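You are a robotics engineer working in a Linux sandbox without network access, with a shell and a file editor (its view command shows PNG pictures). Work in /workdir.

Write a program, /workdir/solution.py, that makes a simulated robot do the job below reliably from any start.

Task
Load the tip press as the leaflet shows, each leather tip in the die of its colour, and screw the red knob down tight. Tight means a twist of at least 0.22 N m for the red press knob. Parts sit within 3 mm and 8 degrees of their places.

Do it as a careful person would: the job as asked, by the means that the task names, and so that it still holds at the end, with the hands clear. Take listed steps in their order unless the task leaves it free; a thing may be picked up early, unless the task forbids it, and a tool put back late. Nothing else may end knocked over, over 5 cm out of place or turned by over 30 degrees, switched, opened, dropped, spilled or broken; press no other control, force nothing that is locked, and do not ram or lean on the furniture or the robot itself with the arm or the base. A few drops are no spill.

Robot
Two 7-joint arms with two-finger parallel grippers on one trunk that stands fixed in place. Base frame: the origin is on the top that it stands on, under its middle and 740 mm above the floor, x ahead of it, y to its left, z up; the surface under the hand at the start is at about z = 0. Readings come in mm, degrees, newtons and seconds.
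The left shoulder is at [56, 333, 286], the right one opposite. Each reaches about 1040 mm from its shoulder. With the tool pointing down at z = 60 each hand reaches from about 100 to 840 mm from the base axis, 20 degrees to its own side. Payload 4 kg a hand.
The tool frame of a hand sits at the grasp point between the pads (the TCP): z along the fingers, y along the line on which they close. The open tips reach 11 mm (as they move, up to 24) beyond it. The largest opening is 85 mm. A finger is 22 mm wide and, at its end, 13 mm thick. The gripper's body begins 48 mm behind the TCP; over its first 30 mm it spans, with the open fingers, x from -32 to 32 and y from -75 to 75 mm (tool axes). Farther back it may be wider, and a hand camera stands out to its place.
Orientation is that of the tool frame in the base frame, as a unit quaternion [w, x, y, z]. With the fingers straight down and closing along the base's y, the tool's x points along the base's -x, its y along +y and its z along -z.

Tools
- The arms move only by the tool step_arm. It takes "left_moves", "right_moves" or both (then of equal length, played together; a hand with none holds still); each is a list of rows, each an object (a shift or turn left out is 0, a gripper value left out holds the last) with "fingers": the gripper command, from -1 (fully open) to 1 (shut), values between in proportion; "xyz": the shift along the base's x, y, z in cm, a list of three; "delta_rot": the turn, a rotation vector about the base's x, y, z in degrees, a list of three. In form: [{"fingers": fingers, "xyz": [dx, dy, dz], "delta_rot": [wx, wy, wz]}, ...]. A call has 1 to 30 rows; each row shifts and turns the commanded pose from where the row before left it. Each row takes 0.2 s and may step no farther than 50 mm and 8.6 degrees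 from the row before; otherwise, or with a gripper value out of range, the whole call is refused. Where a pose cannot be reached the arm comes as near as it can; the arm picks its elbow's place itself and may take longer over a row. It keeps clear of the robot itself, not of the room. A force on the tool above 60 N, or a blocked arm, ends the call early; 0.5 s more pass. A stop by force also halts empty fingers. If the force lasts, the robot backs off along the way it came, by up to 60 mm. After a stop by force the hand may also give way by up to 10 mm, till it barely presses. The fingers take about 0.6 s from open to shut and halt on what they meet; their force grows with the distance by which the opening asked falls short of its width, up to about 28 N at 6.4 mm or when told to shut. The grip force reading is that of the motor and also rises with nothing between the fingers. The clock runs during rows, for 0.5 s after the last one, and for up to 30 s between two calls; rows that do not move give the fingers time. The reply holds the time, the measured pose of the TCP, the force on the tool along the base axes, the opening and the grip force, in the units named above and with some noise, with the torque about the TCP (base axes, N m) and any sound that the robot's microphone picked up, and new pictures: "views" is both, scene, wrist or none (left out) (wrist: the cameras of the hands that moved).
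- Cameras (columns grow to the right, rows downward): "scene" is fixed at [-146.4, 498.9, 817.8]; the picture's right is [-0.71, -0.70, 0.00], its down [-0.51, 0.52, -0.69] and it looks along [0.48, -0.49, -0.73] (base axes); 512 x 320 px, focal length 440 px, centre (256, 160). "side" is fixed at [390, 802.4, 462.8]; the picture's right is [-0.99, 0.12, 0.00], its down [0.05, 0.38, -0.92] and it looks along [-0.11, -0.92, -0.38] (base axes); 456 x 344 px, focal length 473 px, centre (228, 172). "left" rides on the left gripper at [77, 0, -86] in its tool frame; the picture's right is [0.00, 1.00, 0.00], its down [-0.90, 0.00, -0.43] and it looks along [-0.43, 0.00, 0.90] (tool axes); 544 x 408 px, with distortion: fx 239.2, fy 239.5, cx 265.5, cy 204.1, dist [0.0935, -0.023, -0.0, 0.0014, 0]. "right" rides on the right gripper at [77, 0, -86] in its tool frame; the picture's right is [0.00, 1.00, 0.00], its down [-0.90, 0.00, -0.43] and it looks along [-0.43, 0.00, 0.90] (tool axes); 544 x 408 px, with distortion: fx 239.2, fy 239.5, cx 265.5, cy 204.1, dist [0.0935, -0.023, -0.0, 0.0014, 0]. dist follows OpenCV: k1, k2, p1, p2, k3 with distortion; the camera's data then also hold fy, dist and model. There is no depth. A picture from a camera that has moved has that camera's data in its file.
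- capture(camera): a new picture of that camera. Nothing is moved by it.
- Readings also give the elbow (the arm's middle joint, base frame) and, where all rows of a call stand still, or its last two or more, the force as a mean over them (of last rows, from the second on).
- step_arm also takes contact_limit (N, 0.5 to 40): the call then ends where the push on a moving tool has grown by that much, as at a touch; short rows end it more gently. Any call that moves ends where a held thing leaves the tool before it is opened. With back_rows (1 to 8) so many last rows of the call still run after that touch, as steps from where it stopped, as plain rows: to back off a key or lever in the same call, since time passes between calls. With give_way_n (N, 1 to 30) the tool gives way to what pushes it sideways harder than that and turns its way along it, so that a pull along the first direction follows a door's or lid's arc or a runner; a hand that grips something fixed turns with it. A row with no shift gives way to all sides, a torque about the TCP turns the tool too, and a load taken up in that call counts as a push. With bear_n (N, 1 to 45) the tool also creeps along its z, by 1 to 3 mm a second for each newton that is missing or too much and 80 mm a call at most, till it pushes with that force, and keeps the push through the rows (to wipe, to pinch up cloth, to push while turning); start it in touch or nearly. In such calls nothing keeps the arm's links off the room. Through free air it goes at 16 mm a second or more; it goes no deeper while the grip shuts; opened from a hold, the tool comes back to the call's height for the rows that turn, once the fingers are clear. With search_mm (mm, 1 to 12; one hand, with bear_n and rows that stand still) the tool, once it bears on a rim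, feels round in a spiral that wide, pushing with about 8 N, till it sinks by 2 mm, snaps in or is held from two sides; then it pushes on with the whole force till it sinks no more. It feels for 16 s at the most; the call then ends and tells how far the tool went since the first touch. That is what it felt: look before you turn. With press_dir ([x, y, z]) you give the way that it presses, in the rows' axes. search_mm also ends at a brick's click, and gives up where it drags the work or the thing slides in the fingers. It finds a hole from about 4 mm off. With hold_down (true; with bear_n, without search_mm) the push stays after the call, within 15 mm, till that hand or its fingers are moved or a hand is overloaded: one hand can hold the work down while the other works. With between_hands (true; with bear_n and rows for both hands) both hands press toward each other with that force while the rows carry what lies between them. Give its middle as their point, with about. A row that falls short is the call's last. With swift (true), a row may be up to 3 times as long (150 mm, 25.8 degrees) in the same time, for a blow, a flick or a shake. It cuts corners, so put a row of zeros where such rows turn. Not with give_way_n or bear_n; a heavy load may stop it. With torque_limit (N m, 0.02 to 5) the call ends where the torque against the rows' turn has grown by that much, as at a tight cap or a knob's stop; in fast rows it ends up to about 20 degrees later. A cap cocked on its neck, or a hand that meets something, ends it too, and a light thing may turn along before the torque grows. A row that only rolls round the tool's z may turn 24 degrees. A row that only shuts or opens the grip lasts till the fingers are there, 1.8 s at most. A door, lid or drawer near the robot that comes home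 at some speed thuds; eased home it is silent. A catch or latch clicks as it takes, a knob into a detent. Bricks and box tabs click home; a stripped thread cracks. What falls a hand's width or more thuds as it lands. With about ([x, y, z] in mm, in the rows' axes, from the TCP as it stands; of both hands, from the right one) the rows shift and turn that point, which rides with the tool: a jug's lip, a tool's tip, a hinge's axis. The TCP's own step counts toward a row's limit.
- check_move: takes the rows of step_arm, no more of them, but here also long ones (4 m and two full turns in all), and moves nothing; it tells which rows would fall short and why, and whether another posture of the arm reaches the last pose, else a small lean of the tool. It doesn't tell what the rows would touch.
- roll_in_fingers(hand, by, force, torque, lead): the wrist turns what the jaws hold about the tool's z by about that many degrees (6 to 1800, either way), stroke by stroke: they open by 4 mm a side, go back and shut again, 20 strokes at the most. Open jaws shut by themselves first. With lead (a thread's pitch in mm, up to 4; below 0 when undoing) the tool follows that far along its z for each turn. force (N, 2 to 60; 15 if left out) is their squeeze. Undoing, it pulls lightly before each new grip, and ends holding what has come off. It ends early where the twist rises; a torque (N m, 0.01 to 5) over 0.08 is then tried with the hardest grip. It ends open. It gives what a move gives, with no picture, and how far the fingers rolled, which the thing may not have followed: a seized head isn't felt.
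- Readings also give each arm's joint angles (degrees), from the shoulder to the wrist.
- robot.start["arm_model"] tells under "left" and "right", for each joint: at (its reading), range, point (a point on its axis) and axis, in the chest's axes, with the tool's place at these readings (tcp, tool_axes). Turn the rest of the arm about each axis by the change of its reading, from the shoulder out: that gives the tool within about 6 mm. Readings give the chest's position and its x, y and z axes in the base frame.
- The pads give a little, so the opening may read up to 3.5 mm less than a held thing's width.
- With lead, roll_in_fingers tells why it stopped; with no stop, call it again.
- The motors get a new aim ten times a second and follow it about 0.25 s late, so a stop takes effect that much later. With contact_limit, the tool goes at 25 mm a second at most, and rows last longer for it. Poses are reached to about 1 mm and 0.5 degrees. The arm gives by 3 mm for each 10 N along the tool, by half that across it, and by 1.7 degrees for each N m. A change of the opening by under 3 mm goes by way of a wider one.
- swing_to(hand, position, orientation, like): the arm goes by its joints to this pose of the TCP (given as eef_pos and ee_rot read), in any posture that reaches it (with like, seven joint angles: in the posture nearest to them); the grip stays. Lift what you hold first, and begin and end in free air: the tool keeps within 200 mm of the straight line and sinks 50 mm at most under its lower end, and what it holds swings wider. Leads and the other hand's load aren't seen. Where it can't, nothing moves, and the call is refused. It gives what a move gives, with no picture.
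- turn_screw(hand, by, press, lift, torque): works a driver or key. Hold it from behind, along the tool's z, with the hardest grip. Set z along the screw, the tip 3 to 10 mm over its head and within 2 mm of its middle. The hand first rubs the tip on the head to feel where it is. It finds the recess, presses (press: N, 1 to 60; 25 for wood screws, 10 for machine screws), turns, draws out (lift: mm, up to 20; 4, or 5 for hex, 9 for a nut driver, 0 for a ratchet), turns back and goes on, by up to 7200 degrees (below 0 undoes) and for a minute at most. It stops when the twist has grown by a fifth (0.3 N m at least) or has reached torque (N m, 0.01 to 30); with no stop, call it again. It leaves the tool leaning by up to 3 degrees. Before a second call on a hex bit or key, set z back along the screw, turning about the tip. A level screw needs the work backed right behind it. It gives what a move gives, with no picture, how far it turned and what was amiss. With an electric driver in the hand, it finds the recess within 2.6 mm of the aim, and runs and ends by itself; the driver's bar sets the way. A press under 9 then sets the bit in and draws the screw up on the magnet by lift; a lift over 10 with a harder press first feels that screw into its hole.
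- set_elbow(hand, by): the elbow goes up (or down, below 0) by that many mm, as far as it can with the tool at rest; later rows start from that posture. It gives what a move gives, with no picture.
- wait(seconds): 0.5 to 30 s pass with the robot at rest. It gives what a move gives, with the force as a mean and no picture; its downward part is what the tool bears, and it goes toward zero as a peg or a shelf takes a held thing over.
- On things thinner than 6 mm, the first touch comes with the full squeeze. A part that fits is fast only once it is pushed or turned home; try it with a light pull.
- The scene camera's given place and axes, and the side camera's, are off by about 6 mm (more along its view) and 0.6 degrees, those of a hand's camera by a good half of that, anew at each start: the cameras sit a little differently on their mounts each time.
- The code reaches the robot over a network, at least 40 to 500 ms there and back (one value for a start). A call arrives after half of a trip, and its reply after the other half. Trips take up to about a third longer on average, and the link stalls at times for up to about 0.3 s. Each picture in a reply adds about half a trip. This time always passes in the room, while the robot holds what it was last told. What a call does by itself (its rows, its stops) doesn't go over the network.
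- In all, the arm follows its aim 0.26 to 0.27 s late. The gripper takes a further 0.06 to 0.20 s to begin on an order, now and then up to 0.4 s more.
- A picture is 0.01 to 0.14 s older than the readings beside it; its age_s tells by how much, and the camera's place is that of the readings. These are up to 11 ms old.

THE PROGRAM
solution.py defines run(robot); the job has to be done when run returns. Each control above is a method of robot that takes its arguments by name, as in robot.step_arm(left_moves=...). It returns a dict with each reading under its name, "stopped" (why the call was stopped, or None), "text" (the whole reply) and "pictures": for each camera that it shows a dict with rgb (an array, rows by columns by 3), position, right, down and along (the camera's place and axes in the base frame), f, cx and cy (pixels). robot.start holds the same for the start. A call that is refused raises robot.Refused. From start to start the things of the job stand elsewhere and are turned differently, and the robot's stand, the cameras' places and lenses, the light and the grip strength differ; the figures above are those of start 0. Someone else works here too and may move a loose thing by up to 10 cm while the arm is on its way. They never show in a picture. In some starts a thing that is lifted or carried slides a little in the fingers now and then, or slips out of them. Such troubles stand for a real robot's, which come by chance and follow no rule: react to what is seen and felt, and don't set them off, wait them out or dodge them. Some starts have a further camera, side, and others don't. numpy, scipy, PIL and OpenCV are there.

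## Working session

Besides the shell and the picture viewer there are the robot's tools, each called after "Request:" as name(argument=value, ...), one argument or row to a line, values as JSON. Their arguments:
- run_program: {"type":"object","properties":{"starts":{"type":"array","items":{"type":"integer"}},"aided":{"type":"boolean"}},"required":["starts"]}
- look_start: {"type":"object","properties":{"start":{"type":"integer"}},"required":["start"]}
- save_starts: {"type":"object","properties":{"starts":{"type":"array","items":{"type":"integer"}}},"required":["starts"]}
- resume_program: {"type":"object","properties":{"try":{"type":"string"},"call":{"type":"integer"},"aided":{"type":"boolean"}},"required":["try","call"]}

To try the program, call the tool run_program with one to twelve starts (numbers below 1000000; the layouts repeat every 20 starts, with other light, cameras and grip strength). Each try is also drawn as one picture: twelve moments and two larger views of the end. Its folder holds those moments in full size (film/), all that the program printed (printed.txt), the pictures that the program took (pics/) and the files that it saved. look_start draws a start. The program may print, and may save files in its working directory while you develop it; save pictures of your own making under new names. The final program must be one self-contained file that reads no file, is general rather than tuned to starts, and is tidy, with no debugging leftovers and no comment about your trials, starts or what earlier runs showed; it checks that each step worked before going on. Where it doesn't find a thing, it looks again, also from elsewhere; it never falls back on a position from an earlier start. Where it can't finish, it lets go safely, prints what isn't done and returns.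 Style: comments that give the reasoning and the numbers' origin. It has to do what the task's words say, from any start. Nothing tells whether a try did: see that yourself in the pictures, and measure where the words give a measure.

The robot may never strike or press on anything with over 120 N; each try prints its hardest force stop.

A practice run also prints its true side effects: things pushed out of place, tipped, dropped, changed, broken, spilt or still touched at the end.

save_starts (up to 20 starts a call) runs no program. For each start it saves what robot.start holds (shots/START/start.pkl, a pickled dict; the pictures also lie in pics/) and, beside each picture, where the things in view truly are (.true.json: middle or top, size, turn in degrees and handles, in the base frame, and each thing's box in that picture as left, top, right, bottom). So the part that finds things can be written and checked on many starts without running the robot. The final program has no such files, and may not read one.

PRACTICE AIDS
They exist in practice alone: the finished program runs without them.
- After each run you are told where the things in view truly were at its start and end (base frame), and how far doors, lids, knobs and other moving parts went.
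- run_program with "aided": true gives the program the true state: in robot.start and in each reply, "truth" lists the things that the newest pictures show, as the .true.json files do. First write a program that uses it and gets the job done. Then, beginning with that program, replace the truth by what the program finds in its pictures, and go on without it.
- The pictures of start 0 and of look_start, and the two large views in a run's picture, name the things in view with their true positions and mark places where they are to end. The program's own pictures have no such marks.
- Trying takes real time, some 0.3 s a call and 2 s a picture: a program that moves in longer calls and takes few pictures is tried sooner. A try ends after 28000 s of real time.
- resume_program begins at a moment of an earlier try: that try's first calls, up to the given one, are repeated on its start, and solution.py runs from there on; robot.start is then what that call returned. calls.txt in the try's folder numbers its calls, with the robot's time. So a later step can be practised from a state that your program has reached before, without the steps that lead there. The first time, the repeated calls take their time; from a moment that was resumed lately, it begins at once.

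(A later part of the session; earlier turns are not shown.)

```bash
cd /workdir && cat src/40_arm.py src/50_plan.py src/55_grasp.py src/70_run.py
```

```text
# ---------------------------------------------------------------------------------------------
# The arms
# ---------------------------------------------------------------------------------------------

def tool_axes(yaw, lean=0.0):
    """Fingers down, leant about the line on which they close, and turned about the vertical.

    The camera is on the side opposite heading(yaw); a lean above 0 takes the wrist away from it."""
    return turn(np.multiply.outer(yaw, UP)) @ turn(np.multiply.outer(lean, Y)) @ np.diag([-1.0, 1.0, -1.0])


def between(start, end, step):
    """Poses (places, axes) along the straight way between two poses, the start left out."""
    shift, twist = end[0] - start[0], turn_vector(end[1] @ start[1].T)
    n = int(max(length(shift) / step, length(twist) / 8)) + 1  # a row may turn by 8.6 degrees
    shares = np.arange(1, n + 1)[:, None] / n
    return start[0] + shares * shift, turn(shares * twist) @ start[1]


class Kinematics:
    """The robot's model of one arm, for many postures (rows of joint angles) at once."""

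    def __init__(self, model, chest):
        self.at, self.range = np.array(model["at"]), np.array(model["range"])
        self.axes, self.points = unit(np.array(model["axis"])), np.array(model["point"]) + chest
        self.tcp = np.array(model["tcp"]) + chest
        self.tool = Rotation.from_matrix(np.transpose(model["tool_axes"])).as_matrix()

    def forward(self, joints):
        """The tool's places and axes, and a point on and the direction of each joint's axis."""
        spin, shift = np.tile(np.eye(3), (len(joints), 1, 1)), np.zeros((len(joints), 3))
        points, axes = np.empty((2, len(joints), 7, 3))
        for j in range(7):
            points[:, j], axes[:, j] = spin @ self.points[j] + shift, spin @ self.axes[j]
            spin = spin @ turn(np.outer(joints[:, j] - self.at[j], self.axes[j]))
            shift = points[:, j] - spin @ self.points[j]
        return spin @ self.tcp + shift, spin @ self.tool, points, axes

    def solve(self, places, axes, seed=None):
        """Postures for the poses, near the seed or else with the elbow up, and how many degrees
        each stays clear of the joints' limits and of a straight wrist (negative: out of reach)."""
        joints = np.tile([0.0, 30, 0, 95, 0, 55, 0] if seed is None else seed, (len(places), 1))
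        if seed is None:
            wrist = places - 310 * axes[:, :, 2] - self.points[1]
            joints[:, 0] = np.degrees(np.arctan2(wrist[:, 1], wrist[:, 0])) * self.axes[0, 2]
            left = self.forward(joints)[1].swapaxes(1, 2) @ axes
            roll = np.arctan2(left[:, 1, 0] - left[:, 0, 1], left[:, 0, 0] + left[:, 1, 1])
            joints[:, 6] = np.degrees(roll) * (self.axes[6] @ self.tool[:, 2])
        for step in range(14):
            now, now_axes, points, joint_axes = self.forward(joints)
            # 5 mm off counts as much as a degree off.
            error = np.c_[(places - now) / 5, turn_vector(axes @ now_axes.swapaxes(1, 2))]
            slopes = np.concatenate([np.radians(np.cross(joint_axes, now[:, None] - points)) / 5, joint_axes], 2)
            pull = joints * [0, 0, -0.5, 0, -0.1, 0, 0] * (seed is None and step < 10)
            rest = error - np.einsum("nj,njk->nk", pull, slopes)
            damped = slopes.swapaxes(1, 2) @ slopes + 1e-3 * np.eye(6)
            change = pull + (slopes @ np.linalg.solve(damped, rest[..., None]))[..., 0]
            joints = joints + change / np.maximum(1, np.abs(change).max(1, keepdims=True) / 30)
        if seed is None:
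            joints[:, 6] = (joints[:, 6] + 180) % 360 - 180
        # The last joint gets 6 degrees in reserve: at its limit the robot swings the elbow out.
        room = np.minimum(joints - self.range[:, 0], self.range[:, 1] - joints) - [0, 0, 0, 0, 0, 0, 6]
        return joints, np.where(length(error) < 0.3, np.minimum(room.min(1), joints[:, 5] - 8), -99)


class Arm:
    """One arm with its gripper and camera. Both arms share the robot's latest readings."""

    def __init__(self, robot, side, readings):
        self.robot, self.side, self.readings = robot, side, readings
        self.sign = 1 if side == "left" else -1
        self.kinematics = Kinematics(robot.start["arm_model"][side], np.array(robot.start["chest position"]))
        self.mount = Mount()
        # Its rest is out to its own side and higher than the leaflet, where the other arm never comes.
        self.rest_pose = np.array([380.0, self.sign * 560, 340]), tool_axes(self.sign * 90.0)
        # The TCP reading is about 1 mm off the place that the camera's data imply. All things are
        # measured by the camera, so the mean difference is added to the reading.
        self.differences = []
        self.held = None  # the part in the fingers, as a Thing in the tool frame
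        self.held_width = 0.0

    def read(self, name):
        return np.array(self.readings[f"{self.side}_{name}"], float)

    @property
    def place(self):
        return self.read("eef_pos") + (np.mean(self.differences[-4:], 0) if self.differences else 0)

    @property
    def axes(self):
        return Rotation.from_quat(np.roll(self.read("ee_rot"), -1)).as_matrix()

    @property
    def opening(self):
        return float(self.read("gripper_width"))

    def call(self, control, **arguments):
        """Use one of the robot's controls; gives why it was stopped, or None."""
        try:
            reply = getattr(self.robot, control)(**arguments)
        except self.robot.Refused as refusal:
            raise Setback(f"the robot refused {control}: {refusal}") from None
        self.readings.update(reply)
        return reply["stopped"]

    def rows(self, rows, **options):
        return self.call("step_arm", **{f"{self.side}_moves": rows}, **options)

    def follow(self, places, axes, **options):
        """Go through the poses, from the measured one, and come to rest; gives why it stopped early."""
        shifts = np.diff(np.vstack([self.place, places]), axis=0) / 10
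        twists = turn_vector(axes @ np.concatenate([[self.axes], axes[:-1]]).swapaxes(1, 2))
        rows = [{"xyz": shift.tolist(), "delta_rot": twist.tolist()} for shift, twist in zip(shifts, twists)]
        rows += [{"xyz": [0, 0, 0]}]
        for first in range(0, len(rows), 30):
            stopped = self.rows(rows[first:first + 30], **options)
            if stopped:
                return stopped
        return None

    def line(self, place, axes, step=20.0, **options):
        return self.follow(*between((self.place, self.axes), (place, axes), step), **options)

    def settle(self, place, axes, within=0.5, **options):
        """Work off the last millimetre, which the joints' friction leaves."""
        for _ in range(4):
            there = length(place - self.place) < within and length(turn_vector(axes @ self.axes.T)) < 0.5
            if there or self.line(place, axes, **options):
                return

    def swing(self, place, axes):
        """Go by the joints, so as to arrive with the elbow up."""
        joints, _ = self.kinematics.solve(place[None], axes[None])
        self.call("swing_to", hand=self.side, position=place.tolist(), like=joints[0].tolist(),
                  orientation=np.roll(Rotation.from_matrix(axes).as_quat(), 1).tolist())

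    def untwist(self):
        """If the wrist has bent over backward or the elbow is far out, begin afresh from the rest."""
        joints = self.read("joint angles")
        if joints[5] < 0 or abs(joints[2]) > 70:
            self.line(self.place + max(0, self.rest_pose[0][2] - self.place[2]) * UP, self.axes)
            self.swing(*self.rest_pose)

    def raise_elbow(self):
        """Rows let the elbow drift sideways; the plans count on it being up (third joint near 0)."""
        if abs(self.read("joint angles")[2]) > 30:
            self.call("set_elbow", hand=self.side, by=200)

    def grip(self, opening):
        self.rows([{"fingers": float(np.clip(1 - opening / 42.5, -1, 1))}])

    def look(self):
        view = View(self.robot.capture(camera=self.side)["pictures"][self.side], self.mount, self.opening)
        self.differences.append(view.tool_place - self.read("eef_pos"))
        return view

    def has_part(self):
        """The pads give by up to 3.5 mm, and the knob is 3 mm wider over its corners."""
        return -4 < self.opening - self.held_width < 4

    def holding(self, place=None, axes=None):
        """The held part in the base frame, with the tool as it stands or at the given pose."""
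        place, axes = (self.place, self.axes) if place is None else (place, axes)
        return Thing(self.held.shape, place + axes @ self.held.place, axes @ self.held.axes, self.held.name)


# ---------------------------------------------------------------------------------------------
# Planning: where a hand can go and look from
# ---------------------------------------------------------------------------------------------

ROOMY = 30.0  # more clearance than this is not worth computing


def clearance(things, places, axes, opening, held=None):
    """For each tool pose, the least gap between the hand and the table or any of the things."""
    pieces = [*gripper_pieces(opening), HAND_BACK] + ([held.world(held.shape.points[::3])] if held else [])
    # The pads' size is given; the links and the back of the hand are known only to a few mm.
    doubts = np.repeat([0, 1.5, 3, 0, 1.5, 3, 3, 5, 0][:len(pieces)], [len(piece) for piece in pieces])
    points = np.float32(np.vstack(pieces)) @ np.float32(axes).swapaxes(1, 2) + np.float32(places)[:, None]
    gaps = np.minimum((points[..., 2] - doubts).min(1), ROOMY)
    for thing in things:
        corners = thing.world(thing.shape.bounds)
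        near = np.all((points > corners.min(0) - ROOMY) & (points < corners.max(0) + ROOMY), -1)
        pose, point = np.nonzero(near)
        np.minimum.at(gaps, pose, thing.distance(points[near]) - doubts[point] - 3 * (thing.shape is LEAFLET))
    return gaps


class Planner:
    """Rates tool poses against the scene and the arms' reach, and takes a hand from pose to pose."""

    def __init__(self, scene):
        self.scene = scene
        self.failed = []  # (arm, place, axes) that turned out not to work, to be avoided

    def costs(self, arm, places, axes, opening, least_gap, way_in=None):
        """How awkward each pose is (inf: impossible). way_in is the shift from each pose to where
        the hand comes from in a straight line; that stretch has to be free as well."""
        joints, room = arm.kinematics.solve(places, axes)
        shares = (0,) if way_in is None else (0, 0.2, 0.55, 1)
        gaps = np.full((len(shares), len(places)), ROOMY)
        for gap, share in zip(gaps, shares):
            ok = np.flatnonzero((room > 0.5) & (gaps.min(0) >= least_gap))
            if len(ok):
                moved = (places + share * way_in if share else places)[ok]
                gap[ok] = clearance(self.scene.things(), moved, axes[ok], opening)
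                if share == 1:
                    further, further_room = arm.kinematics.solve(moved, axes[ok])
                    room[ok] = np.where(np.abs(further - joints[ok]).max(1) < 45, np.minimum(room[ok], further_room), -99)
        cost = (np.abs(joints - arm.read("joint angles")).max(1) / 200 + 2 * np.maximum(0, 1 - room / 8)
                + 1.5 * (np.maximum(0, 1 - (gaps[:2] - least_gap) / 6) ** 2).sum(0) + np.maximum(0, -arm.sign * places[:, 1] - 100) / 100)
        for other, place, turned in self.failed:
            alike = (length(places - place) < 60) & (length(turn_vector(axes @ turned.T)) < 35)
            cost += 3 * (alike & (other is arm))
        return np.where((room > 0.5) & (gaps.min(0) >= least_gap), cost, np.inf)

    def routes(self, arm, place, axes):
        """Ways to a pose, lowest first: straight up, across and straight down.

        The way across is a straight line in the joints' angles, which keeps them within limits
        and goes round the shoulder; on a detour the arm is drawn in or stretched out halfway."""
        start = (arm.place, arm.axes)
        for detour, level in itertools.product((0, 30, -30), (0, 120, 170, 230, 300)):
            ends = [end + max(0, level - end[2]) * UP for end in (start[0], place)]
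            first, room_first = arm.kinematics.solve(ends[0][None], start[1][None], arm.read("joint angles"))
            last, room_last = arm.kinematics.solve(ends[1][None], axes[None])
            if room_first < -20 or room_last < 0:
                continue
            shares = np.linspace(0, 1, 200)[:, None]
            bulge = np.sin(np.pi * shares) * detour * [0, -0.6, 0, 1, 0, -0.4, 0]
            places, turns, _, _ = arm.kinematics.forward(first + shares * (last - first) + bulge)
            places += (1 - shares) * (ends[0] - places[0]) + shares * (ends[1] - places[-1])
            # Keep a pose for about every 20 mm or 7 degrees.
            strides = np.maximum(length(np.diff(places, axis=0)) / 20, length(turn_vector(turns[1:] @ turns[:-1].swapaxes(1, 2))) / 6)
            keep = np.r_[np.diff(np.floor(np.cumsum(strides))) > 0, True]
            legs = [between(start, (ends[0], start[1]), 20), (places[1:][keep], turns[1:][keep]),
                    between((ends[1], turns[-1]), (ends[1], axes), 20), between((ends[1], axes), (place, axes), 20)]
            yield np.vstack([leg[0] for leg in legs]), np.vstack([leg[1] for leg in legs])

    def travel(self, arm, place, axes):
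        """Take the hand, and what it holds, to a pose in free air."""
        arm.untwist()
        things = self.scene.things()
        at_ends = clearance(things, np.array([arm.place, place]), np.array([arm.axes, axes]), arm.opening, arm.held)
        for places, turns in self.routes(arm, place, axes):
            # 15 mm all the way, but for the stretch that leads out of or into a narrow place.
            needed = np.minimum.reduce([np.full(len(places), 15.0), at_ends[0] - 1 + length((places - arm.place)[:, :2]) / 4,
                                        at_ends[1] - 1 + length((places - place)[:, :2]) / 4])
            if np.all(clearance(things, places, turns, arm.opening, arm.held) >= needed):
                stopped = arm.follow(places, turns)
                if not stopped and length(arm.place - place) < 10:
                    return arm.raise_elbow()
                problem = stopped or "it fell short"
                break
        else:
            problem = "no way there is free"
        self.failed.append((arm, place, axes))
        raise Setback(f"the {arm.side} hand did not get to {np.round(place)}: {problem}")

    def viewpoint(self, arms, target, distance, leans=(0, -15, 15), earlier=(), but=None):
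        """An arm and a pose from which the target shows between the open fingers, about that far
        from the camera and, if possible, from a direction 40 degrees off the earlier views'."""
        yaw, lean, far = (a.ravel() for a in np.meshgrid(np.arange(0.0, 360, 20), leans, [0, 50, 110]))
        axes = tool_axes(yaw, lean)
        rays = axes @ turn(-27 * Y) @ UP
        eyes = target - rays * (distance + far)[:, None]
        places = eyes - axes @ CAMERA_PLACE
        cost = far / 50 + np.abs(lean - leans[0]) / 20
        for view in earlier:
            cost += 4 * np.maximum(0, 1 - angle_between(rays, target - view.eye) / 40)
            cost += 2 * np.maximum(0, 1 - angle_between(axes[:, :, 1], view.tool_axes[:, 1]) / 60)
        for thing in self.scene.things(but):
            if thing.distance(target) < 150 and thing.distance(target) > 2:
                cost += [5 * thing.hides(target[None], eye, min(8, thing.distance(target) - 1))[0] for eye in eyes]
        costs = np.array([cost + self.costs(arm, places, axes, 85, 18) for arm in arms])
        which, best = np.unravel_index(np.argmin(costs), costs.shape)
        if not np.isfinite(costs[which, best]):
            raise Setback(f"no hand can look at {np.round(target)}")
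        return arms[which], places[best], axes[best]


# ---------------------------------------------------------------------------------------------
# Planning: how to grip a part and where to let it go
# ---------------------------------------------------------------------------------------------

APPROACH = 45.0  # the hand stops this far short of a part or a mouth to look
SPARE = 14.0  # the fingers open this much wider than the part on the way in, and half of it to let go
FLOOR = 3.0  # they stay this far off the ground
YAWS = np.arange(0.0, 360, 15)
# Where on the pad the middle of a grip may lie: across it (the pad is 22 mm wide) and back from its end.
ACROSS, BACK = (a.ravel() for a in np.meshgrid(np.arange(-10.0, 11), np.arange(-2.5, 10)))
# The best spot may be blocked by a neighbour, so each of these zones of the pad gets its chance.
ZONES = [across & back for across in (ACROSS < -6, abs(ACROSS) <= 6, ACROSS > 6) for back in (BACK < 1, BACK > 1)]


class Pinch:
    """A way to grip a shape: by the wall between two heights, or else by its two ends.

    To go to its seat, the fingers have to stay `clear` above the part's underside."""

    def __init__(self, width, low, high, clear=None, ends=False):
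        self.width, self.middle, self.clear = width, (low + high) / 2 * UP, clear
        if ends:
            self.touch = 4 * heading(np.arange(0, 360, 40.0))
            self.turns = np.concatenate([turn(np.outer(YAWS, UP)) @ turn(side * X) for side in (90, -90)])
        else:
            self.touch = np.outer(np.linspace(low, high, 17), UP) - self.middle
            self.turns = tool_axes(*(a.ravel() for a in np.meshgrid(YAWS, YAWS)))

    def fingers_over(self, shape, turns, down):
        """How far the finger tips stay above the part's lowest point, for each turn of the tool (in
        the part's frame) and each spot on the pad; down is given in the tool frame."""
        down = np.broadcast_to(down, (len(turns), 3))
        lowest = ((shape.points - self.middle) @ turns @ down[..., None]).max(1)
        corner = np.abs(down[:, :2]) @ [11, (self.width + SPARE) / 2 + 13]
        return lowest - (corner[:, None] - ACROSS * down[:, :1] + BACK * down[:, 2:])

    def looseness(self, turns):
        """A cost for how little of the part lies between the pads, for each turn and spot."""
        touch = (self.touch @ turns)[:, None]
        share = np.mean((np.abs(touch[..., 0] + ACROSS[:, None]) <= 11) & (touch[..., 2] <= BACK[:, None]), -1)
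        return np.where(share > 0.4, 3 * (1 - share) + (ACROSS / 7) ** 2 + np.abs(BACK - 7) / 30, np.inf)


PINCHES = {TIP: [Pinch(14, 0, 8, clear=3.45), Pinch(8, 0, 8, ends=True)],
           PLUNGER: [Pinch(19, 17.5, 28, clear=12), Pinch(14, 0, 9), Pinch(28, 0, 28, ends=True)],
           PLATE: [Pinch(25.6, 6.7, 20, clear=9.5), Pinch(78, 0, 6.7)],
           KNOB: [Pinch(38, 9, 21, clear=7)]}


class Grasp:
    """An arm, the part as it is to lie in the tool frame, and the lean for setting it aside."""

    def __init__(self, arm, held, width, lean):
        self.arm, self.held, self.width, self.lean = arm, held, width, lean

    def pose(self, part):
        axes = part.axes @ self.held.axes.T
        return part.place - axes @ self.held.place, axes


def seat_pose(base, seat, held, yaw, height):
    """The tool pose (or poses, for many yaws) that holds the part in line with its seat, with its
    underside that far above the mouth."""
    closing = unit(Y - held.axis[1] * held.axis)
    axes = base.axes @ turn(np.multiply.outer(yaw, UP)) @ np.array([np.cross(closing, held.axis), closing, held.axis])
    return base.world(seat.mouth + height * UP) - axes @ held.place, axes


def tilt_cost(shape, tilt):
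    """How bad it is to let a part go at this tilt: it rights itself from up to 35 degrees, lies
    down gently near 90, stays overturned near 180, and topples from the angles between."""
    tilt = np.minimum(tilt, 180 - tilt) if shape is TIP else tilt  # both faces of a tip are alike
    return np.interp(tilt, [0, 35, 45, 70, 80, 100, 110, 170, 180], [0, 3.5, 9, 9, 6, 6, 9, 13, 11])


class GraspPlanner(Planner):
    def seat_costs(self, arm, seat, held, width):
        """How awkward it is to seat the held part, for each of the YAWS."""
        base = self.scene.base
        places, axes = seat_pose(base, seat, held, YAWS, FLOOR - seat.depth)
        cost = self.costs(arm, places, axes, min(85, width + SPARE / 2), 2.0, (APPROACH + seat.depth) * base.axis)
        if seat.mouth[:2].any():  # the stud should not hide the die from the camera
            stud, mouth = Thing(Shape(9, Tube(12, DIE_TOP + 10, STUD_TOP)), base.place, base.axes), base.world(seat.mouth)
            cost += [2 * stud.hides(mouth[None], eye)[0] for eye in places + axes @ CAMERA_PLACE]
        return cost

    def grips(self, part, pinch, to_seat):
        """The grips of one kind with the tool at most 55 degrees off the vertical, each with the
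        best spots on the pad and lean for letting go, as (cost, held part, lean)."""
        turns = pinch.turns[(part.axes @ pinch.turns)[:, 2, 2] < -np.cos(np.radians(55))]
        upright = turns[:, 2]  # the part's axis in the tool frame
        cost = pinch.looseness(turns)
        cost[pinch.fingers_over(part.shape, turns, -(part.axes @ turns)[:, 2]) < FLOOR] = np.inf
        if part.shape is KNOB:  # by two flats rather than by two corners
            cost += np.sin(4 * np.arctan2(turns[:, :1, 1], turns[:, 1:2, 1])) ** 2
        leans = np.arange(-45.0, 46, 15)
        if to_seat:
            cost[pinch.fingers_over(part.shape, turns, -upright) < pinch.clear] = np.inf
            costs = (cost + angle_between(upright, -UP)[:, None] / 12)[:, None]
        else:
            costs = np.stack([cost + tilt_cost(part.shape, angle_between(upright, -down))[:, None] + abs(lean) / 60
                              + np.maximum(0, FLOOR - pinch.fingers_over(part.shape, turns, down)) / 3
                              for lean, down in zip(leans, -tool_axes(0 * leans, leans)[:, 2])], 1)
        grips = []
        for (turned, cost), zone in itertools.product(zip(turns, costs), ZONES):
            lean, spot = np.unravel_index(np.argmin(np.where(zone, cost, np.inf)), cost.shape)
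            middle = np.array([ACROSS[spot], 0, finger_reach(pinch.width) - BACK[spot]])
            if zone[spot] and np.isfinite(cost[lean, spot]):
                grips.append((cost[lean, spot], Thing(part.shape, middle - pinch.middle @ turned, turned.T, part.name), leans[lean]))
        return grips

    def grasp(self, arms, part, seat=None):
        """The best grasp that takes the part to the seat or, with none, sets it aside more upright."""
        best, least = None, np.inf
        for pinch in PINCHES[part.shape][:1 if seat else None]:
            grips = sorted(self.grips(part, pinch, seat), key=lambda grip: grip[0])
            opening = min(85, pinch.width + SPARE)
            seating = {}
            for first, arm in itertools.product(range(0, len(grips), 24), arms):
                # A pose near the ground adds 1 at the least, so later grips cannot do better.
                if grips[first][0] + 1 > least:
                    break
                costs, helds, leans = zip(*grips[first:first + 24])
                grasps = [Grasp(arm, held, pinch.width, lean) for held, lean in zip(helds, leans)]
                places, axes = map(np.array, zip(*(grasp.pose(part) for grasp in grasps)))
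                # The fingers reach farther as they shut.
                places += axes[:, :, 2] * (finger_reach(pinch.width) - finger_reach(opening))
                costs = np.add(costs, self.costs(arm, places, axes, opening, 2.0, APPROACH * UP))
                for grasp, cost in zip(grasps, costs):
                    if seat and cost < least:
                        key = (arm, *np.round([*grasp.held.axis, *grasp.held.place], 1))
                        if key not in seating:
                            seating[key] = self.seat_costs(arm, seat, grasp.held, pinch.width).min()
                        cost += seating[key] / 2
                    if cost < least:
                        best, least = grasp, cost
        return best

    def free_pose(self, arm, lean):
        """A pose that sets the held part on level ground, where either hand can take it again."""
        spots = table_grid(20.0, (280, 0), (160, 300)).reshape(-1, 3)
        around = spots[:, None] + 45 * heading(np.arange(0, 360, 30.0))
        height = self.scene.ground(around)[0]
        spots[:, 2] = height[:, 0]
        room = np.min([thing.distance(spots) - 40 * (thing.shape in (LEAFLET, STAND)) for thing in self.scene.things(self.scene.board)], 0)
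        from_shoulder = np.minimum(*(length(spots[:, :2] - [56, side * 333]) for side in (1, -1)))
        cost = (np.maximum(0, 80 - room) / 8 + 3 * (np.ptp(height, axis=1) > 0.5) + np.maximum(0, 290 - from_shoulder) / 20
                + length(spots - arm.place)[:] / 300)
        best = np.argsort(cost)[:8]
        axes = np.tile(tool_axes(YAWS, lean + 0 * YAWS), (len(best), 1, 1))
        part, pads = arm.held.world(arm.held.shape.points), gripper_pieces(arm.opening)[0]
        lift = max(-(part @ axes[0, 2]).min(), FLOOR - (pads @ axes[0, 2]).min())
        places = np.repeat(spots[best], len(YAWS), 0) - (axes @ arm.held.middle) * [1, 1, 0] + lift * UP
        costs = np.repeat(cost[best], len(YAWS)) + self.costs(arm, places, axes, min(85, arm.opening + SPARE), 2.0, APPROACH * UP)
        if not np.isfinite(costs.min()):
            raise Setback(f"there is no room to set the {arm.held.name} down")
        return places[np.argmin(costs)], axes[np.argmin(costs)]




def run(robot):
    job = Job(robot)
    try:
        job.work()
    except Setback as setback:
        print(f"Setback: {setback}.")
    job.finish()
```

```bash
cd /workdir && cat src/30_find.py; cat dev/log_tail.py dev/trace_tail.py dev/show.py dev/data5.py dev/viz.py
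```

```text
# ---------------------------------------------------------------------------------------------
# Finding things: colour in a top-down map proposes places, the edge fit decides
# ---------------------------------------------------------------------------------------------

TABLE = ((290, 0), (390, 560))  # the middle and half the size of the area that the arms can reach


def table_grid(step, around=TABLE[0], half=TABLE[1]):
    xs, ys = (np.arange(mid - span, mid + span, step, dtype=float) for mid, span in zip(around, half))
    return np.stack([*np.meshgrid(xs, ys, indexing="ij"), np.zeros((len(xs), len(ys)))], -1)


def shown_on(grid, view, things, margin):
    return view.shows(grid.reshape(-1, 3), things, margin).reshape(grid.shape[:2])


def wood_map(grid, views, things):
    """Redness and yellowness on the grid, and where any view shows it.

    Each camera is scaled so that paper and steel read 0 and the table's wood about 0.9; the pale
    board then reads about 0.4 in redness and 0.6 in yellowness, whatever the colour cast."""
    total, count = np.zeros(grid.shape[:2] + (2,)), np.zeros(grid.shape[:2])
    for view in views:
        shown = shown_on(grid, view, things, 4)
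        total[shown] += view.colours_at(grid[shown])[:, 1:] / np.maximum(view.mount.wood[1:], 0.1)
        count += shown
    mean = total / np.maximum(count, 1)[..., None]
    return mean[..., 0], mean[..., 1], count > 0


def stencil_matches(feature, grid, inside, around, yaws, count):
    """The best places and turns for a patch that is low in the feature, with a high rim around."""
    step = grid[1, 0, 0] - grid[0, 0, 0]
    found = []
    for yaw in yaws:
        n = int(length(around.corners[:, :2]).max() / step) + 1
        points = table_grid(step, (step / 2, step / 2), [(n + 0.5) * step] * 2) @ turn(yaw * UP)
        patch = inside.distance(points) < 0
        rim = (around.distance(points) < 0) & ~patch
        score = cv2.filter2D(feature.astype(np.float32), -1, np.float32(rim / rim.sum() - patch / patch.sum()),
                             borderType=cv2.BORDER_CONSTANT)
        found += [(score[cell], grid[cell], yaw) for cell in peaks(score, int(30 / step), count)]
    best = []
    for _, place, yaw in sorted(found, key=lambda match: -match[0]):
        if len(best) < count and all(length(place - other) > 30 for other, _ in best):
            best.append((place * [1, 1, 0], yaw))
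    return best


def peaks(score, radius, count, least=-np.inf):
    tops = (score >= cv2.dilate(score, np.ones((2 * radius + 1,) * 2, np.uint8))) & (score > least)
    cells = np.argwhere(tops)
    return [tuple(cell) for cell in cells[np.argsort(-score[tops])[:count]]]


def rectangle(x, y, x_from=None):
    return Block((-x if x_from is None else x_from, -y, -1), (x, y, 1))


def best_views(point, views, things, count):
    """The nearest views that show a point."""
    showing = [view for view in views if view.shows(point[None], things)[0]]
    return sorted(showing, key=lambda view: length(view.eye - point))[:count]


def best_fit(guesses, views, slack, others, reaches=(5, 3.5, 2.5, 1.5)):
    for guess in guesses:
        fit([guess], views, [slack], reaches, others)
    return max(guesses, key=lambda guess: guess.evidence)


def colours_of(points, views, things):
    return np.vstack([view.colours_at(points[view.shows(points, things)]) for view in views])


def colour_name(colours):
    """Red, blue, black or brown, whichever most of the colours look like."""
    _, red, yellow = np.median(colours, 0) if len(colours) else np.zeros(3)
    # Black reads about (0.04, 0.01), blue (-0.34, -0.26), brown (0.33, 0.39) and red (0.7, 0.05).
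    if red - yellow > 0.25 and red > 0.3:
        return "red"
    if red + yellow < -0.25:
        return "blue"
    return "black" if red + yellow < 0.35 else "brown"


def part_name(part, views, others):
    """What the part is called, or None if its colour does not go with its shape."""
    colours = colours_of(part.middle + 0.6 * (part.world(part.shape.points) - part.middle), views, others)
    around = colours_of(part.middle + heading(np.arange(0, 360, 10.0)) * (part.shape.size + 12), views, others)
    if not len(colours) or not len(around):
        return None
    colour = colour_name(colours)
    if part.shape is TIP:
        # Black leather is half as bright as the wood around it or less; print on paper is not.
        pale = colour == "black" and np.percentile(colours[:, 0], 70) > np.percentile(around[:, 0], 60) - 0.25
        return f"{colour} tip" if colour in TIP_COLOURS and not pale else None
    if part.shape is KNOB:
        return "knob" if colour == "red" else None
    if colour in ("red", "blue"):
        return None
    # Steel mirrors what is around it. Brass glares in part, but the rest is yellower than 0.3,
    # while the board's paper label stays near 0.2.
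    return "plate" if part.shape is PLATE else "plunger" if np.percentile(colours[:, 2], 85) > 0.27 else None


FLAT = [20, 20, 0.1, 0.05, 0.05, 10]  # the slack of a thing that can only slide on the table
LOOSE = [10, 10, 4, 6, 6, 20]  # and of one that may lean on an edge
WIDE = (10, 8, 6, 5, 4, 4)  # pixels to search while the cameras' mounts may still be unknown
SUPPORTED = 0.45  # true fits have 0.55 to 0.9 of their edges borne out, false ones mostly under 0.4
EVIDENT = 35.0  # a tip in two views has 50 px of evidence or more, a fleck of shadow rarely 30
TIP_COLOURS = ("blue", "brown", "black")


class Seat:
    """Where a part belongs, in the base's frame; the mouth that leads there is at a given height,
    and the fingers can take the part `depth` into it."""

    def __init__(self, name, shape, place, mouth, depth):
        self.name, self.shape, self.place, self.depth = name, shape, place, depth
        self.mouth = place * [1, 1, 0] + mouth * UP

    def part(self, base):
        return Thing(self.shape, base.world(self.place), base.axes, self.name)


class Scene:
    """What is known of the things on the table."""

    def __init__(self):
        self.stand = Thing(STAND, [0, 0, 0])
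        self.leaflet = self.board = self.base = None
        self.loose = []  # parts that lie about
        self.filled = []  # seats that have their part

    def fixtures(self):
        return [thing for thing in (self.stand, self.leaflet, self.board, self.base) if thing]

    def fitted(self):
        return [seat.part(self.base) for seat in self.filled]

    def things(self, but=None):
        return [thing for thing in (*self.fixtures(), *self.loose, *self.fitted()) if thing is not but]

    def ground(self, points, with_base=True):
        """The height of what a part would rest on at these places, and which thing that is."""
        height, kind = np.zeros(points.shape[:-1]), np.zeros(points.shape[:-1], int)
        for i, thing in enumerate([self.board, self.base][:1 + with_base], 1):
            if thing:
                block = thing.shape.pieces[0]
                top = (thing.world(block.high * UP) - points * [1, 1, 0]) @ thing.axis / thing.axis[2]
                over = np.all(np.abs(thing.local(points * [1, 1, 0] + top[..., None] * UP)[..., :2]) < block.high[:2], -1)
                height, kind = np.where(over, top, height), np.where(over, i, kind)
        return height, kind

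    def resting(self, shape, place, tilt, yaw):
        """The shape with its middle over the place, tilted toward the yaw, let down on the ground."""
        thing = Thing.around(shape, place * [1, 1, 0], turn(yaw * UP) @ turn(tilt * Y))
        thing.place[2] += self.ground(place, shape is not BASE)[0] - thing.world(shape.points)[:, 2].min()
        return thing

    def find_fixtures(self, views):
        """Find the leaflet, the board and the base; what is not found keeps its last known pose."""
        grid = table_grid(3.0) + 8 * UP
        _, yellow, shown = wood_map(grid, views, [self.stand])
        matches = stencil_matches(np.clip((yellow - 0.35) / 0.2, -1, 1) * shown, grid, rectangle(24, 210, 0),
                                  rectangle(24, 240, -21), range(-60, 61, 3), 2)
        guesses = [Thing(LEAFLET, place + LEAFLET_FOOT * UP, turn(yaw * UP) @ turn(LEAFLET_LEAN * Y)) for place, yaw in matches]
        self.leaflet = self.trusted(best_fit(guesses, views, FLAT, [self.stand], WIDE), "leaflet") or self.leaflet

        others = [thing for thing in (self.stand, self.leaflet) if thing]
        red, yellow, shown = wood_map(grid, views, others)
        wood = np.clip((yellow - 0.35) / 0.2, -1, 1) * shown
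        matches = stencil_matches(np.clip((red - 0.6) / 0.2, -1, 1) * (wood > 0), grid, rectangle(200, 95),
                                  rectangle(221, 116), range(0, 180, 3), 2)
        guesses = [Thing(BOARD, place, turn(yaw * UP)) for place, yaw in matches]
        self.board = self.trusted(best_fit(guesses, views, FLAT, others, WIDE), "board") or self.board

        # Only the dies tell the base from itself turned by half a turn, so both are tried.
        matches = stencil_matches(wood, grid, rectangle(70, 52), rectangle(85, 67), range(0, 180, 5), 2)
        guesses = [self.resting(BASE, place, 0, yaw + flip) for place, yaw in matches for flip in (0, 180)]
        self.base = self.trusted(best_fit(guesses, views, LOOSE, others, WIDE), "base") or self.base

    @staticmethod
    def trusted(thing, name):
        thing.name = name
        return thing if thing.support > SUPPORTED else None

    def seats(self, views):
        """The seats in the leaflet's order, with the dies' colours as the views show them."""
        rims = [self.base.world(die + DIE_TOP * UP + 10 * heading(np.arange(0, 360, 15.0))) for die in DIES]
        colours = [colour_name(colours_of(rim, views, [self.base])) for rim in rims]
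        if sorted(colours) != sorted(TIP_COLOURS):
            raise Setback(f"the dies look {', '.join(colours)}")
        # The parts stack up from the base's top. A tip is let go 3.5 mm deep, where the fingers meet
        # the die; the knob slides 6.5 mm down the stud before its thread begins.
        heights = BASE_TOP + np.cumsum([0, TIP.height, PLUNGER.height, PLATE.height])
        return [*(Seat(f"{colour} tip", TIP, die + heights[0] * UP, DIE_TOP, 3.5) for colour, die in zip(colours, DIES)),
                *(Seat("plunger", PLUNGER, die + heights[1] * UP, DIE_TOP, DIE_TOP - heights[1]) for die in DIES),
                Seat("plate", PLATE, heights[2] * UP, STUD_TOP, STUD_TOP - heights[2]),
                Seat("knob", KNOB, heights[3] * UP, STUD_TOP, 6.5)]

    def oddness(self, grid, views, things):
        """How far the colour 4 mm over the ground stands out from the ground's own, nearby.

        A point inside a part looks odd from every side; glare, shadows' edges and things at other
        heights do not, so the lower quartile over the views is taken."""
        height, kind = self.ground(grid)
        grid = grid + (height[..., None] + 4) * UP
        step = grid[1, 0, 0] - grid[0, 0, 0]
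        maps = []
        for view in views:
            shown = shown_on(grid, view, [thing for thing in things if thing is not self.board], 1.5)
            colours = np.zeros(grid.shape, np.float32)
            colours[shown] = view.colours_at(grid[shown]) * [0.3, 1, 1]
            odd = np.full(shown.shape, np.inf, np.float32)
            for ground in np.unique(kind[shown]):
                weight = np.float32(shown & (kind == ground))
                for _ in range(2):
                    share = cv2.blur(weight, (int(50 / step),) * 2)
                    apart = length(colours - cv2.blur(colours * weight[..., None], (int(50 / step),) * 2) / (share[..., None] + 1e-6))
                    weight = np.float32(shown & (kind == ground)) / (1 + (apart / 0.06) ** 2)
                near = cv2.dilate(np.uint8(kind == ground), np.ones((int(10 / step) | 1,) * 2, np.uint8)) > 0
                odd = np.where(near, np.minimum(odd, apart), odd)
            maps.append(np.where(shown, np.minimum(odd, 0.3), np.inf))
        maps = np.sort(maps, 0)
        count = np.isfinite(maps).sum(0)
        odd = np.take_along_axis(maps, (count // 4)[None], 0)[0]
        return cv2.GaussianBlur(np.float32(np.where(count > 0, odd, 0)), (0, 0), 3.5 / step), grid

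    def guesses(self, shape, place):
        """The ways that a part can rest on level ground: upright, overturned and on its side."""
        # A plunger's head lifts that end by 8 degrees; a knob's corners repeat every 45 degrees.
        tilts = {TIP: [(0, [0]), (90, range(0, 180, 30))],
                 PLUNGER: [(0, [0]), (180, [0]), (82, range(0, 360, 20))],
                 KNOB: [(0, [0, 15, 30]), (180, [0, 15, 30]), (90, range(0, 360, 45))],
                 PLATE: [(0, [0]), (180, [0])]}[shape]
        guesses = [self.resting(shape, place, tilt, yaw) for tilt, yaws in tilts for yaw in yaws]
        # Next to an edge, it may be on either side of it.
        steps = self.ground(place + 9 * heading(np.arange(0, 360, 45.0)))[0] - self.ground(place)[0]
        step = steps[np.argmax(np.abs(steps))]
        return guesses + [Thing(shape, guess.place + step * UP, guess.axes) for guess in guesses if abs(step) > 3]

    def identify(self, shapes, place, views, others):
        """The part of these shapes that best explains the pictures at a place, if any does."""
        views = best_views(place, views, others, 4)
        if not views:
            return None
        others = [thing for thing in others if thing.distance(place) < 120 and thing is not self.board]
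        # The place is good to about 7 mm, so that is how far the search for edges reaches at first.
        reach = np.clip(7 * views[0].focal[0] / length(views[0].eye - place), 5, 9)
        reaches = (reach, 0.7 * reach, 3, 1.5)
        guesses = [guess for shape in shapes for guess in self.guesses(shape, place)]
        part = best_fit(guesses, views, FLAT, others, reaches)
        if part.evidence < EVIDENT / 3:
            return None
        # A fit can catch on a shadow's edge, so the best and the upright guess start again from all round.
        starts = dict.fromkeys([part, next(guess for guess in guesses if guess.shape is shapes[-1])])
        guesses = [Thing(start.shape, start.place + 4.5 * heading(yaw), start.axes) for start in starts for yaw in range(0, 360, 60)]
        part = best_fit([part, *guesses], views, FLAT, others, (4, 3, 2, 1.5))
        # It may also lean on an edge, but has to fit clearly better so: shadows feign tilts.
        tilt = {PLATE: 10, KNOB: 25}.get(part.shape)
        leaning = [part.copy()] + [self.resting(part.shape, place, tilt, yaw) for yaw in range(0, 360, 50) if tilt]
        leaning = best_fit(leaning, views, LOOSE, others, (*reaches[:3], 2, 1.5, 1.5))
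        rim = part.middle + heading(np.arange(0, 360, 30.0)) * (part.shape.size + 3)
        uneven = self.ground(rim)[1].any() and np.ptp(self.ground(rim)[0]) > 0.5
        points = leaning.world(leaning.shape.points)
        sunk = np.percentile(self.ground(points)[0] - points[:, 2], 90) > 2
        if leaning.support > part.support + (0.05 if uneven else 0.2) and not sunk:
            part = leaning
        part.name = part_name(part, views, others)
        return part if part.name and part.support > SUPPORTED and part.evidence > EVIDENT else None

    def find_plate(self, views, area, known):
        """The plate is a grey disc on wood."""
        grid = table_grid(3.0, *area) + 10 * UP
        _, yellow, shown = wood_map(grid, views, [thing for thing in known if thing is not self.board])
        matches = stencil_matches(np.clip((yellow - 0.35) / 0.2, -1, 1) * shown, grid, Tube(39, -1, 1), rectangle(48, 48), [0], 3)
        found = [self.identify([PLATE], place + 25 * UP, views, known) for place, _ in matches]
        return sorted(filter(None, found), key=lambda part: -part.evidence)[:1]

    def odd_spots(self, views, area, known):
        """The middles of compact odd patches, the most striking first; the ground's edges give streaks."""
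        odd, grid = self.oddness(table_grid(2.0, *area), views, known)
        across = np.round(13 * heading(np.arange(0, 180, 15))[:, :2]).astype(int)  # 26 mm: past any small part's rim
        streak = np.max([np.minimum(np.roll(odd, cells, (0, 1)), np.roll(odd, -cells, (0, 1))) for cells in across], 0)
        spots = []
        for cell in peaks(odd - streak, 5, 24, least=0.06):  # the faintest part, a brown tip, has 0.09
            patches = cv2.connectedComponents(np.uint8((odd > 0.55 * odd[cell]) & (length(grid - grid[cell]) < 32)))[1]
            patch = grid[patches == patches[cell]]
            spots += [patch.mean(0)] + [grid[cell]] * int(length(patch.mean(0) - grid[cell]) > 8)
        return spots

    def find_parts(self, views, area=TABLE):
        """Bring what is known of the loose parts in an area up to date."""
        fixed = [*self.fixtures(), *self.fitted()]

        def inside(place, margin):
            return np.all(np.abs(place[:2] - area[0]) < np.subtract(area[1], margin))

        old = [part for part in self.loose if inside(part.middle, part.shape.size + 10)]
        outside = [part for part in self.loose if part not in old]
        found = []
        if not any(part.shape is PLATE and inside(part.middle, -50) for part in outside):
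            found = self.find_plate(views, area, fixed + outside)
        for place in self.odd_spots(views, area, fixed + outside + found):
            known = fixed + outside + found
            if inside(place, 10) and all(part.distance(place) > 8 for part in outside + found):
                red = colour_name(colours_of(place[None], views, fixed)) == "red"
                part = self.identify([KNOB] if red else [TIP, PLUNGER], place, views, known)
                if part and all(other.distance(part.middle) > 2 for other in known if other is not self.board):
                    found.append(part)
        self.loose = found + outside
        # A part known before is forgotten only where the views show well that it is gone.
        for part in old:
            rate(part, views, fixed + found, 2.5)
            if all(new.distance(part.middle) > 6 for new in found) and (part.seen < 60 or part.support > 0.35):
                self.loose.append(part)

# ---- dev only
import pickle, time, traceback
np.set_printoptions(precision=1, suppress=True, linewidth=200)
LOG = []
class Proxy:
    def __init__(s, robot):
        s.r = robot; s.start = robot.start; s.Refused = robot.Refused
        LOG.append(('start', {}, s.pack(robot.start)))
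    def pack(s, r):
        r = dict(r)
        if r.get('pictures'):
            r['pictures'] = {k: {**p, 'rgb': cv2.imencode('.png', p['rgb'])[1]} for k, p in r['pictures'].items()}
        return r
    def __getattr__(s, name):
        def call(**k):
            try: r = getattr(s.r, name)(**k)
            except s.Refused as e:
                LOG.append((name, k, {'refused': str(e)})); raise
            LOG.append((name, k, s.pack(r))); return r
        return call
def note(tag, **k): LOG.append(('note', {'tag': tag, **k}, {}))
def logged(fn, robot):
    try: fn(Proxy(robot))
    except Exception: print(traceback.format_exc()[-1500:])
    finally: pickle.dump(LOG, open('log.pkl', 'wb'))

# ---- dev tracing
VERBOSE = 1
def _wrap(cls, name, after):
    fn = getattr(cls, name)
    def w(*a, **k):
        r = fn(*a, **k); after(r, *a, **k); return r
    setattr(cls, name, w)
def _tp(t): return (t.name, t.place.copy(), t.axes.copy(), t.support)
def say(*a):
    note('say', text=' '.join(map(str, a)))
    if VERBOSE: print(*a)
def quiet(*a): note('say', text=' '.join(map(str, a)))
_wrap(Job, 'survey', lambda r, J: (note('survey', mounts=[(a.mount.error.copy(), a.mount.grey, a.mount.wood) for a in J.arms], things=[_tp(t) for t in J.scene.things()]),
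    quiet('survey base', J.scene.base.middle, round(J.scene.base.support, 2), [p.name for p in J.scene.loose])))
_wrap(Job, 'locate', lambda r, J, n: quiet('located', n, r.middle, 'tilt', round(angle_between(r.axis, UP)), round(r.support, 2)))
_wrap(Job, 'pick', lambda r, J, p, g: quiet('picked', g.arm.side, 'held', g.held.place, 'lam', round(angle_between(g.held.axis, -UP)), 'w', g.arm.opening, 'sup', round(p.support, 2)))
_mh = Job.measure_held
def mh(J, arm, view):
    before = _tp(arm.held); r = _mh(J, arm, view)
    note('held', before=before, after=_tp(arm.held), base=_tp(J.scene.base), filled=len(J.scene.filled))
    quiet('  held shift', arm.held.place - before[1], 'turn', turn_vector(arm.held.axes @ before[2].T), round(r.support, 2)); return r
Job.measure_held = mh
_fb = Job.follow_base
def fb(J, views, others=()):
    b = J.scene.base.copy(); _fb(J, views, others); c = J.scene.base.copy(); rate(c, views, [*J.scene.things(J.scene.base), *others])
    quiet('  base shift', c.place - b.place, round(turn_vector(c.axes @ b.axes.T)[2], 2), round(c.support, 2))
Job.follow_base = fb
_ln = Arm.line
def ln(arm, place, axes, step=20.0, **o):
    p0 = arm.place; r = _ln(arm, place, axes, step, **o)
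    if step == 1 and arm.held: quiet('  push', 'from', p0 - place, 'to', arm.place - place, 'F', arm.read('ft_force'), r and ('HARD' if 'passed' in r else 'touch' if 'changed' in r else r[:80]))
    return r
Arm.line = ln
_wrap(Job, 'seated', lambda r, J, s: (note('seated', seat=J.seats.index(s), base=_tp(J.scene.base), result=r), quiet('seated', s.name, r, 't', J.arms[0].readings['t'])))
_wrap(Job, 'set_aside', lambda r, J, a, l: say('set aside', J.scene.loose[0].name, J.scene.loose[0].middle, 'lean', l, 'tilt', round(angle_between(J.scene.loose[0].axis, UP))))
_wrap(Job, 'measure_knob', lambda r, J, v: quiet('knob rise', round(r[1], 1), round(r[0].support, 2)))
_run, _print = run, print
def print(*a):
    if str(a[0]).startswith(('Setback', 'Not', 'Done', 'The hands')): note('say', text='!! ' + str(a[0]))
    _print(*a)
def run(robot): logged(_run, robot)
import sys,pickle
L=pickle.load(open(f'/workdir/runs/{sys.argv[1]}/log.pkl','rb')); i=0
for n,k,r in L:
    if n=='note':
        if k['tag']=='say': print(i,k['text'])
    elif n!='start': i+=1
from viz import *
from replay import *
SHAPES={'tip':TIP,'plunger':PLUNGER,'plate':PLATE,'knob':KNOB,'base':BASE,'board':BOARD,'leaflet':LEAFLET,'':STAND}
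def mk(t): return Thing(SHAPES[t[0].split(' ')[-1]],t[1],t[2],t[0])
def events(run):
    """yields (note, views so far (lazy), readings, survey things)"""
    M={'left':Mount(),'right':Mount()}; rd={}; caps=[]; things=None; i=0
    def V(j):
        h,r,w=caps[j]; v=View(unpack(r)['pictures'][h],M[h],w); v.side=h; v.truth=r.get('truth'); return v
    for n,k,r in load(run):
        rd.update(r); i+=n not in('note','start')
        if n=='capture': caps.append((k['camera'],r,rd[k['camera']+'_gripper_width']))
        if n=='note':
            if k['tag']=='survey':
                for m,(e,g,w) in zip(M.values(),k['mounts']): m.error,m.grey,m.wood=e,g,w
                things=[mk(t) for t in k['things']]
            k['call']=i
            yield k,V,rd,things
from sol import *
import pickle
def Rq(q): return Rotation.from_quat([q[1],q[2],q[3],q[0]]).as_matrix()
def mkviews(replies,mounts=None):
    mounts={} if mounts is None else mounts; V=[]
    for r in replies:
        for h,p in r['pictures'].items():
            if h not in('left','right'): continue
            if h not in mounts: mounts[h]=Mount()
            V.append(View(p,mounts[h],r[h+'_gripper_width']))
    for m in mounts.values():
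        if not m.wood.any(): m.balance([v for v in V if v.mount is m])
    return V
def tile(ims,cols):
    ims=list(ims)
    while len(ims)%cols: ims.append(0*ims[0])
    return np.vstack([np.hstack(ims[i:i+cols]) for i in range(0,len(ims),cols)])
def draw(v,things,at=None,half=None,size=272,others=(),mask=False):
    rgb=v.picture['rgb'].copy()
    if mask: rgb[v.free==0,2]=np.minimum(255,rgb[v.free==0,2].astype(int)+70)
    if at is None: c0=np.zeros(2); sc=1; im=rgb
    else:
        c=v.project(np.array(at,float)); h=max(4,int(half*v.focal[0]/length(at-v.eye))); c=np.clip(np.round(c),-50,600); c0=c-h; sc=size/(2*h)
        im=cv2.resize(cv2.getRectSubPix(rgb,(2*h,2*h),tuple((c-.5).tolist())),(size,size),interpolation=cv2.INTER_CUBIC)
    for t in things:
        P,_=t.edges(v.eye); P=P[v.shows(P,list(things)+list(others))]
        for u in v.project(P): cv2.circle(im,tuple(np.round((u-c0+.5)*sc-.5).astype(int).tolist()),1 if sc>3 else 0,(0,255,0),-1)
    return im
def save(ims,cols,f='/workdir/pics/a.png'): cv2.imwrite(f,tile(ims,cols)[...,::-1])
```

```bash
cd /workdir && python3 dev/show.py 015_start1 | cut -c1-170 | head -70; cat dev/replay.py; ls runs/015_start1 runs/015_start1/* | head -40
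```

```text
53 survey base [259.6 -53.8  50.9] 0.69 ['plate', 'blue tip', 'knob', 'plunger', 'brown tip', 'black tip', 'plunger', 'plunger']
57 located brown tip [315.7  59.4  12.9] tilt 0 0.89
68 !! Setback: the fingers shut to 0.0 mm, not on a brown tip.
74   base shift [ 0.9  0.4 -0.1] 0.06 0.72
74 seated brown tip True t 175.4
78 located blue tip [135.1 166.9   4. ] tilt 0 0.86
92 picked right held [ 0.  0. 28.] lam 0 w 14.0 sup 0.83
96   held shift [-0.2  0.2  0. ] turn [-0.   0.1 -0. ] 0.71
96   base shift [-1.  -0.4 -0.1] 0.0 0.79
98   held shift [0.1 0.1 0. ] turn [-0.   0.1 -0. ] 0.55
98   base shift [ 0.1 -0.2  0. ] 0.23 0.81
104   push from [ 0.2 -0.4  9.3] to [-0.1 -0.1  6. ] F [ 0.  -0.4  0. ] touch
110   push from [ 0.4  0.2 10. ] to [-0.2  0.4  5.1] F [0.1 1.  0.7] touch
116   push from [-0.2 -0.4  9.8] to [-0.3 -0.4  5.8] F [-0.7  0.1 -1. ] touch
122   push from [0.1 0.4 9.2] to [0.2 0.6 5.9] F [-0.2 -0.4  0.1] touch
125   push from [ 0.1 -0.1  9.3] to [-1.1 -0.2  5.1] F [0.7 0.  0.6] touch
131   push from [ 0.4 -0.7  8.2] to [-0.1  0.9  6.5] F [0.9 0.1 1.2] touch
136   push from [-0.2 -0.2  9.2] to [-0.2 -0.5  7. ] F [ 0.3  0.4 -0.5] touch
139   push from [-0.  -0.1  9.2] to [-0.3  0.1  8. ] F [-1.2 -0.2  0.5] touch
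145   push from [-0.6  0.1  9.4] to [-0.3  0.6  8.1] F [ 0.3  0.  -0.6] touch
146 !! Setback: the blue tip does not go in.
149   held shift [0.4 0.5 0. ] turn [ 0.   0.1 -0. ] 0.7
152   push from [-0.1  0.3  8.7] to [-0.1  0.5  1.5] F [-0.4 -0.2  0.1] touch
154 set aside blue tip [ 339.9 -179.3   12.8] lean 0 tilt 0
159   base shift [-0.1  0.3 -0.1] -0.48 0.74
159 seated blue tip True t 312.1
163 located black tip [431.1 -70.6   4. ] tilt 0 0.78
175 picked right held [ 0.4  0.  27.9] lam 0 w 14.0 sup 0.85
178   held shift [1.  0.5 0. ] turn [-0. -0. -0.] 0.5
178   base shift [-0.2 -0.2 -0. ] -0.0 0.8
180   held shift [ 0.2 -0.1 -0. ] turn [-0. -0.  0.] 0.46
180   base shift [ 0.2  0.  -0. ] 0.07 0.71
186   push from [-0.2 -0.2  9.5] to [0.7 0.5 6.4] F [-0.3  0.   0. ] touch
192   push from [0.3 0.4 8.7] to [0.4 0.3 5.7] F [-1.1  0.  -0.5] touch
198   push from [ 0.3 -0.3  8.2] to [0.8 0.3 7. ] F [-0.7  0.   0.8] touch
204   push from [0.2 0.2 9.6] to [0.6 0.6 5.6] F [ 0.4  0.9 -1.3] touch
210   push from [-0.2 -0.4  8.9] to [ 0.7 -0.3  6.8] F [ 0.2 -0.4  1. ] touch
216   push from [-0.3  0.6  8.4] to [-0.1 -0.6  5.3] F [-0.2 -0.7 -0.6] touch
222   push from [-0.2 -0.3  9.1] to [-0.1 -0.3  8.3] F [ 0.5 -0.8 -0.7] touch
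227   push from [0.1 0.2 8.8] to [-0.1  0.6  7.5] F [0.9 0.1 0. ] touch
233   push from [-0.2  0.6  9.1] to [-0.3  0.7  8.1] F [ 0.8 -0.7 -0.1] touch
234 !! Setback: the black tip does not go in.
237   held shift [-0.2  0.1  0. ] turn [-0. -0.  0.] 0.55
240   push from [-0.8  0.3  9.5] to [0.5 0.8 1.3] F [-0.4  0.3  0.6] touch
242 set aside black tip [160.5  60.8   3.8] lean 0 tilt 0
248   base shift [-0.6 -0.4  0. ] -0.06 0.83
248 seated black tip True t 437.8
255 located plunger [410.4 209.7  13.9] tilt 0 0.73
264 picked left held [ 0.1  0.  40.8] lam 0 w 18.8 sup 0.64
266   held shift [ 0.4 -0.   0. ] turn [ 0.  -0.1  0. ] 0.74
266   base shift [ 1.9  1.1 -0. ] 0.28 0.85
268   held shift [-0.2  0.2  0. ] turn [ 0.  -0.2  0. ] 0.8
268   base shift [-0.1 -0.   0. ] -0.02 0.78
271   push from [ 0.   0.1 10.2] to [ 0.5  0.2 -0.3] F [-0.8  0.3 -0.7] None
279   base shift [-0.1 -0.  -0.1] -0.1 0.83
279 seated plunger False t 498.2
279 !! Setback: the plunger is not in its seat.
284   base shift [-0.1  0.1 -0. ] -0.06 0.77
284 seated plunger False t 507.3
288 located plunger [238.4 -36.9  38. ] tilt 4 0.75
300 picked left held [ 0.1  0.  40.9] lam 0 w 19.4 sup 0.67
303   held shift [-0.4  0.1  0. ] turn [-0. -0.  0.] 0.82
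303   base shift [ 0.4  0.  -0. ] 0.24 0.87
305   held shift [ 0.1  0.2 -0. ] turn [-0.   0.1 -0. ] 0.83
305   base shift [-0.2  0.   0. ] -0.18 0.77
311   push from [ 0.2  0.5 10.3] to [0.3 0.  0.5] F [ 2.2 -0.4  0.4] None
318   base shift [ 0.   0.1 -0.1] 0.02 0.82
318 seated plunger False t 569.5
318 !! Setback: the plunger is not in its seat.
323   base shift [-0.2 -0.1 -0.1] -0.07 0.77
"""Replay a logged try offline: Robot gives back the recorded replies in order."""
import pickle,cv2,numpy as np
class End(BaseException): pass
def unpack(r):
    r=dict(r)
    if r.get('pictures'): r['pictures']={k:{**p,'rgb':cv2.imdecode(p['rgb'],1)} for k,p in r['pictures'].items()}
    return r
def load(run): 
    import glob
    return pickle.load(open(glob.glob(f'/workdir/runs/{run}/log.pkl')[0],'rb'))
class Robot:
    class Refused(Exception): pass
    def __init__(s,run):
        s.log=[e for e in load(run) if e[0]!='note']; s.start=unpack(s.log[0][2]); s.i=1
    def __getattr__(s,name):
        def call(**k):
            if s.i>=len(s.log): raise End('log ends')
            n,kk,r=s.log[s.i]
            if n!=name: raise End(f'diverged at {s.i}: {name} vs logged {n}')
            s.i+=1
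            if 'refused' in r: raise s.Refused(r['refused'])
            return unpack(r)
        return call
runs/015_start1/calls.txt
runs/015_start1/film.png
runs/015_start1/log.pkl
runs/015_start1/printed.txt
runs/015_start1/solution.py

runs/015_start1:
calls.txt
film
film.png
log.pkl
pics
printed.txt
solution.py

runs/015_start1/film:
00_0s.png
01_37s.png
02_60s.png
03_110s.png
04_193s.png
05_250s.png
06_348s.png
07_431s.png
08_599s.png
09_819s.png
10_911s.png
11_1022s.png

runs/015_start1/pics:
000_left.json
000_left.png
000_right.json
000_right.png
000_scene.json
000_scene.png
000_side.json
000_side.png
012_left.json
012_left.png
```

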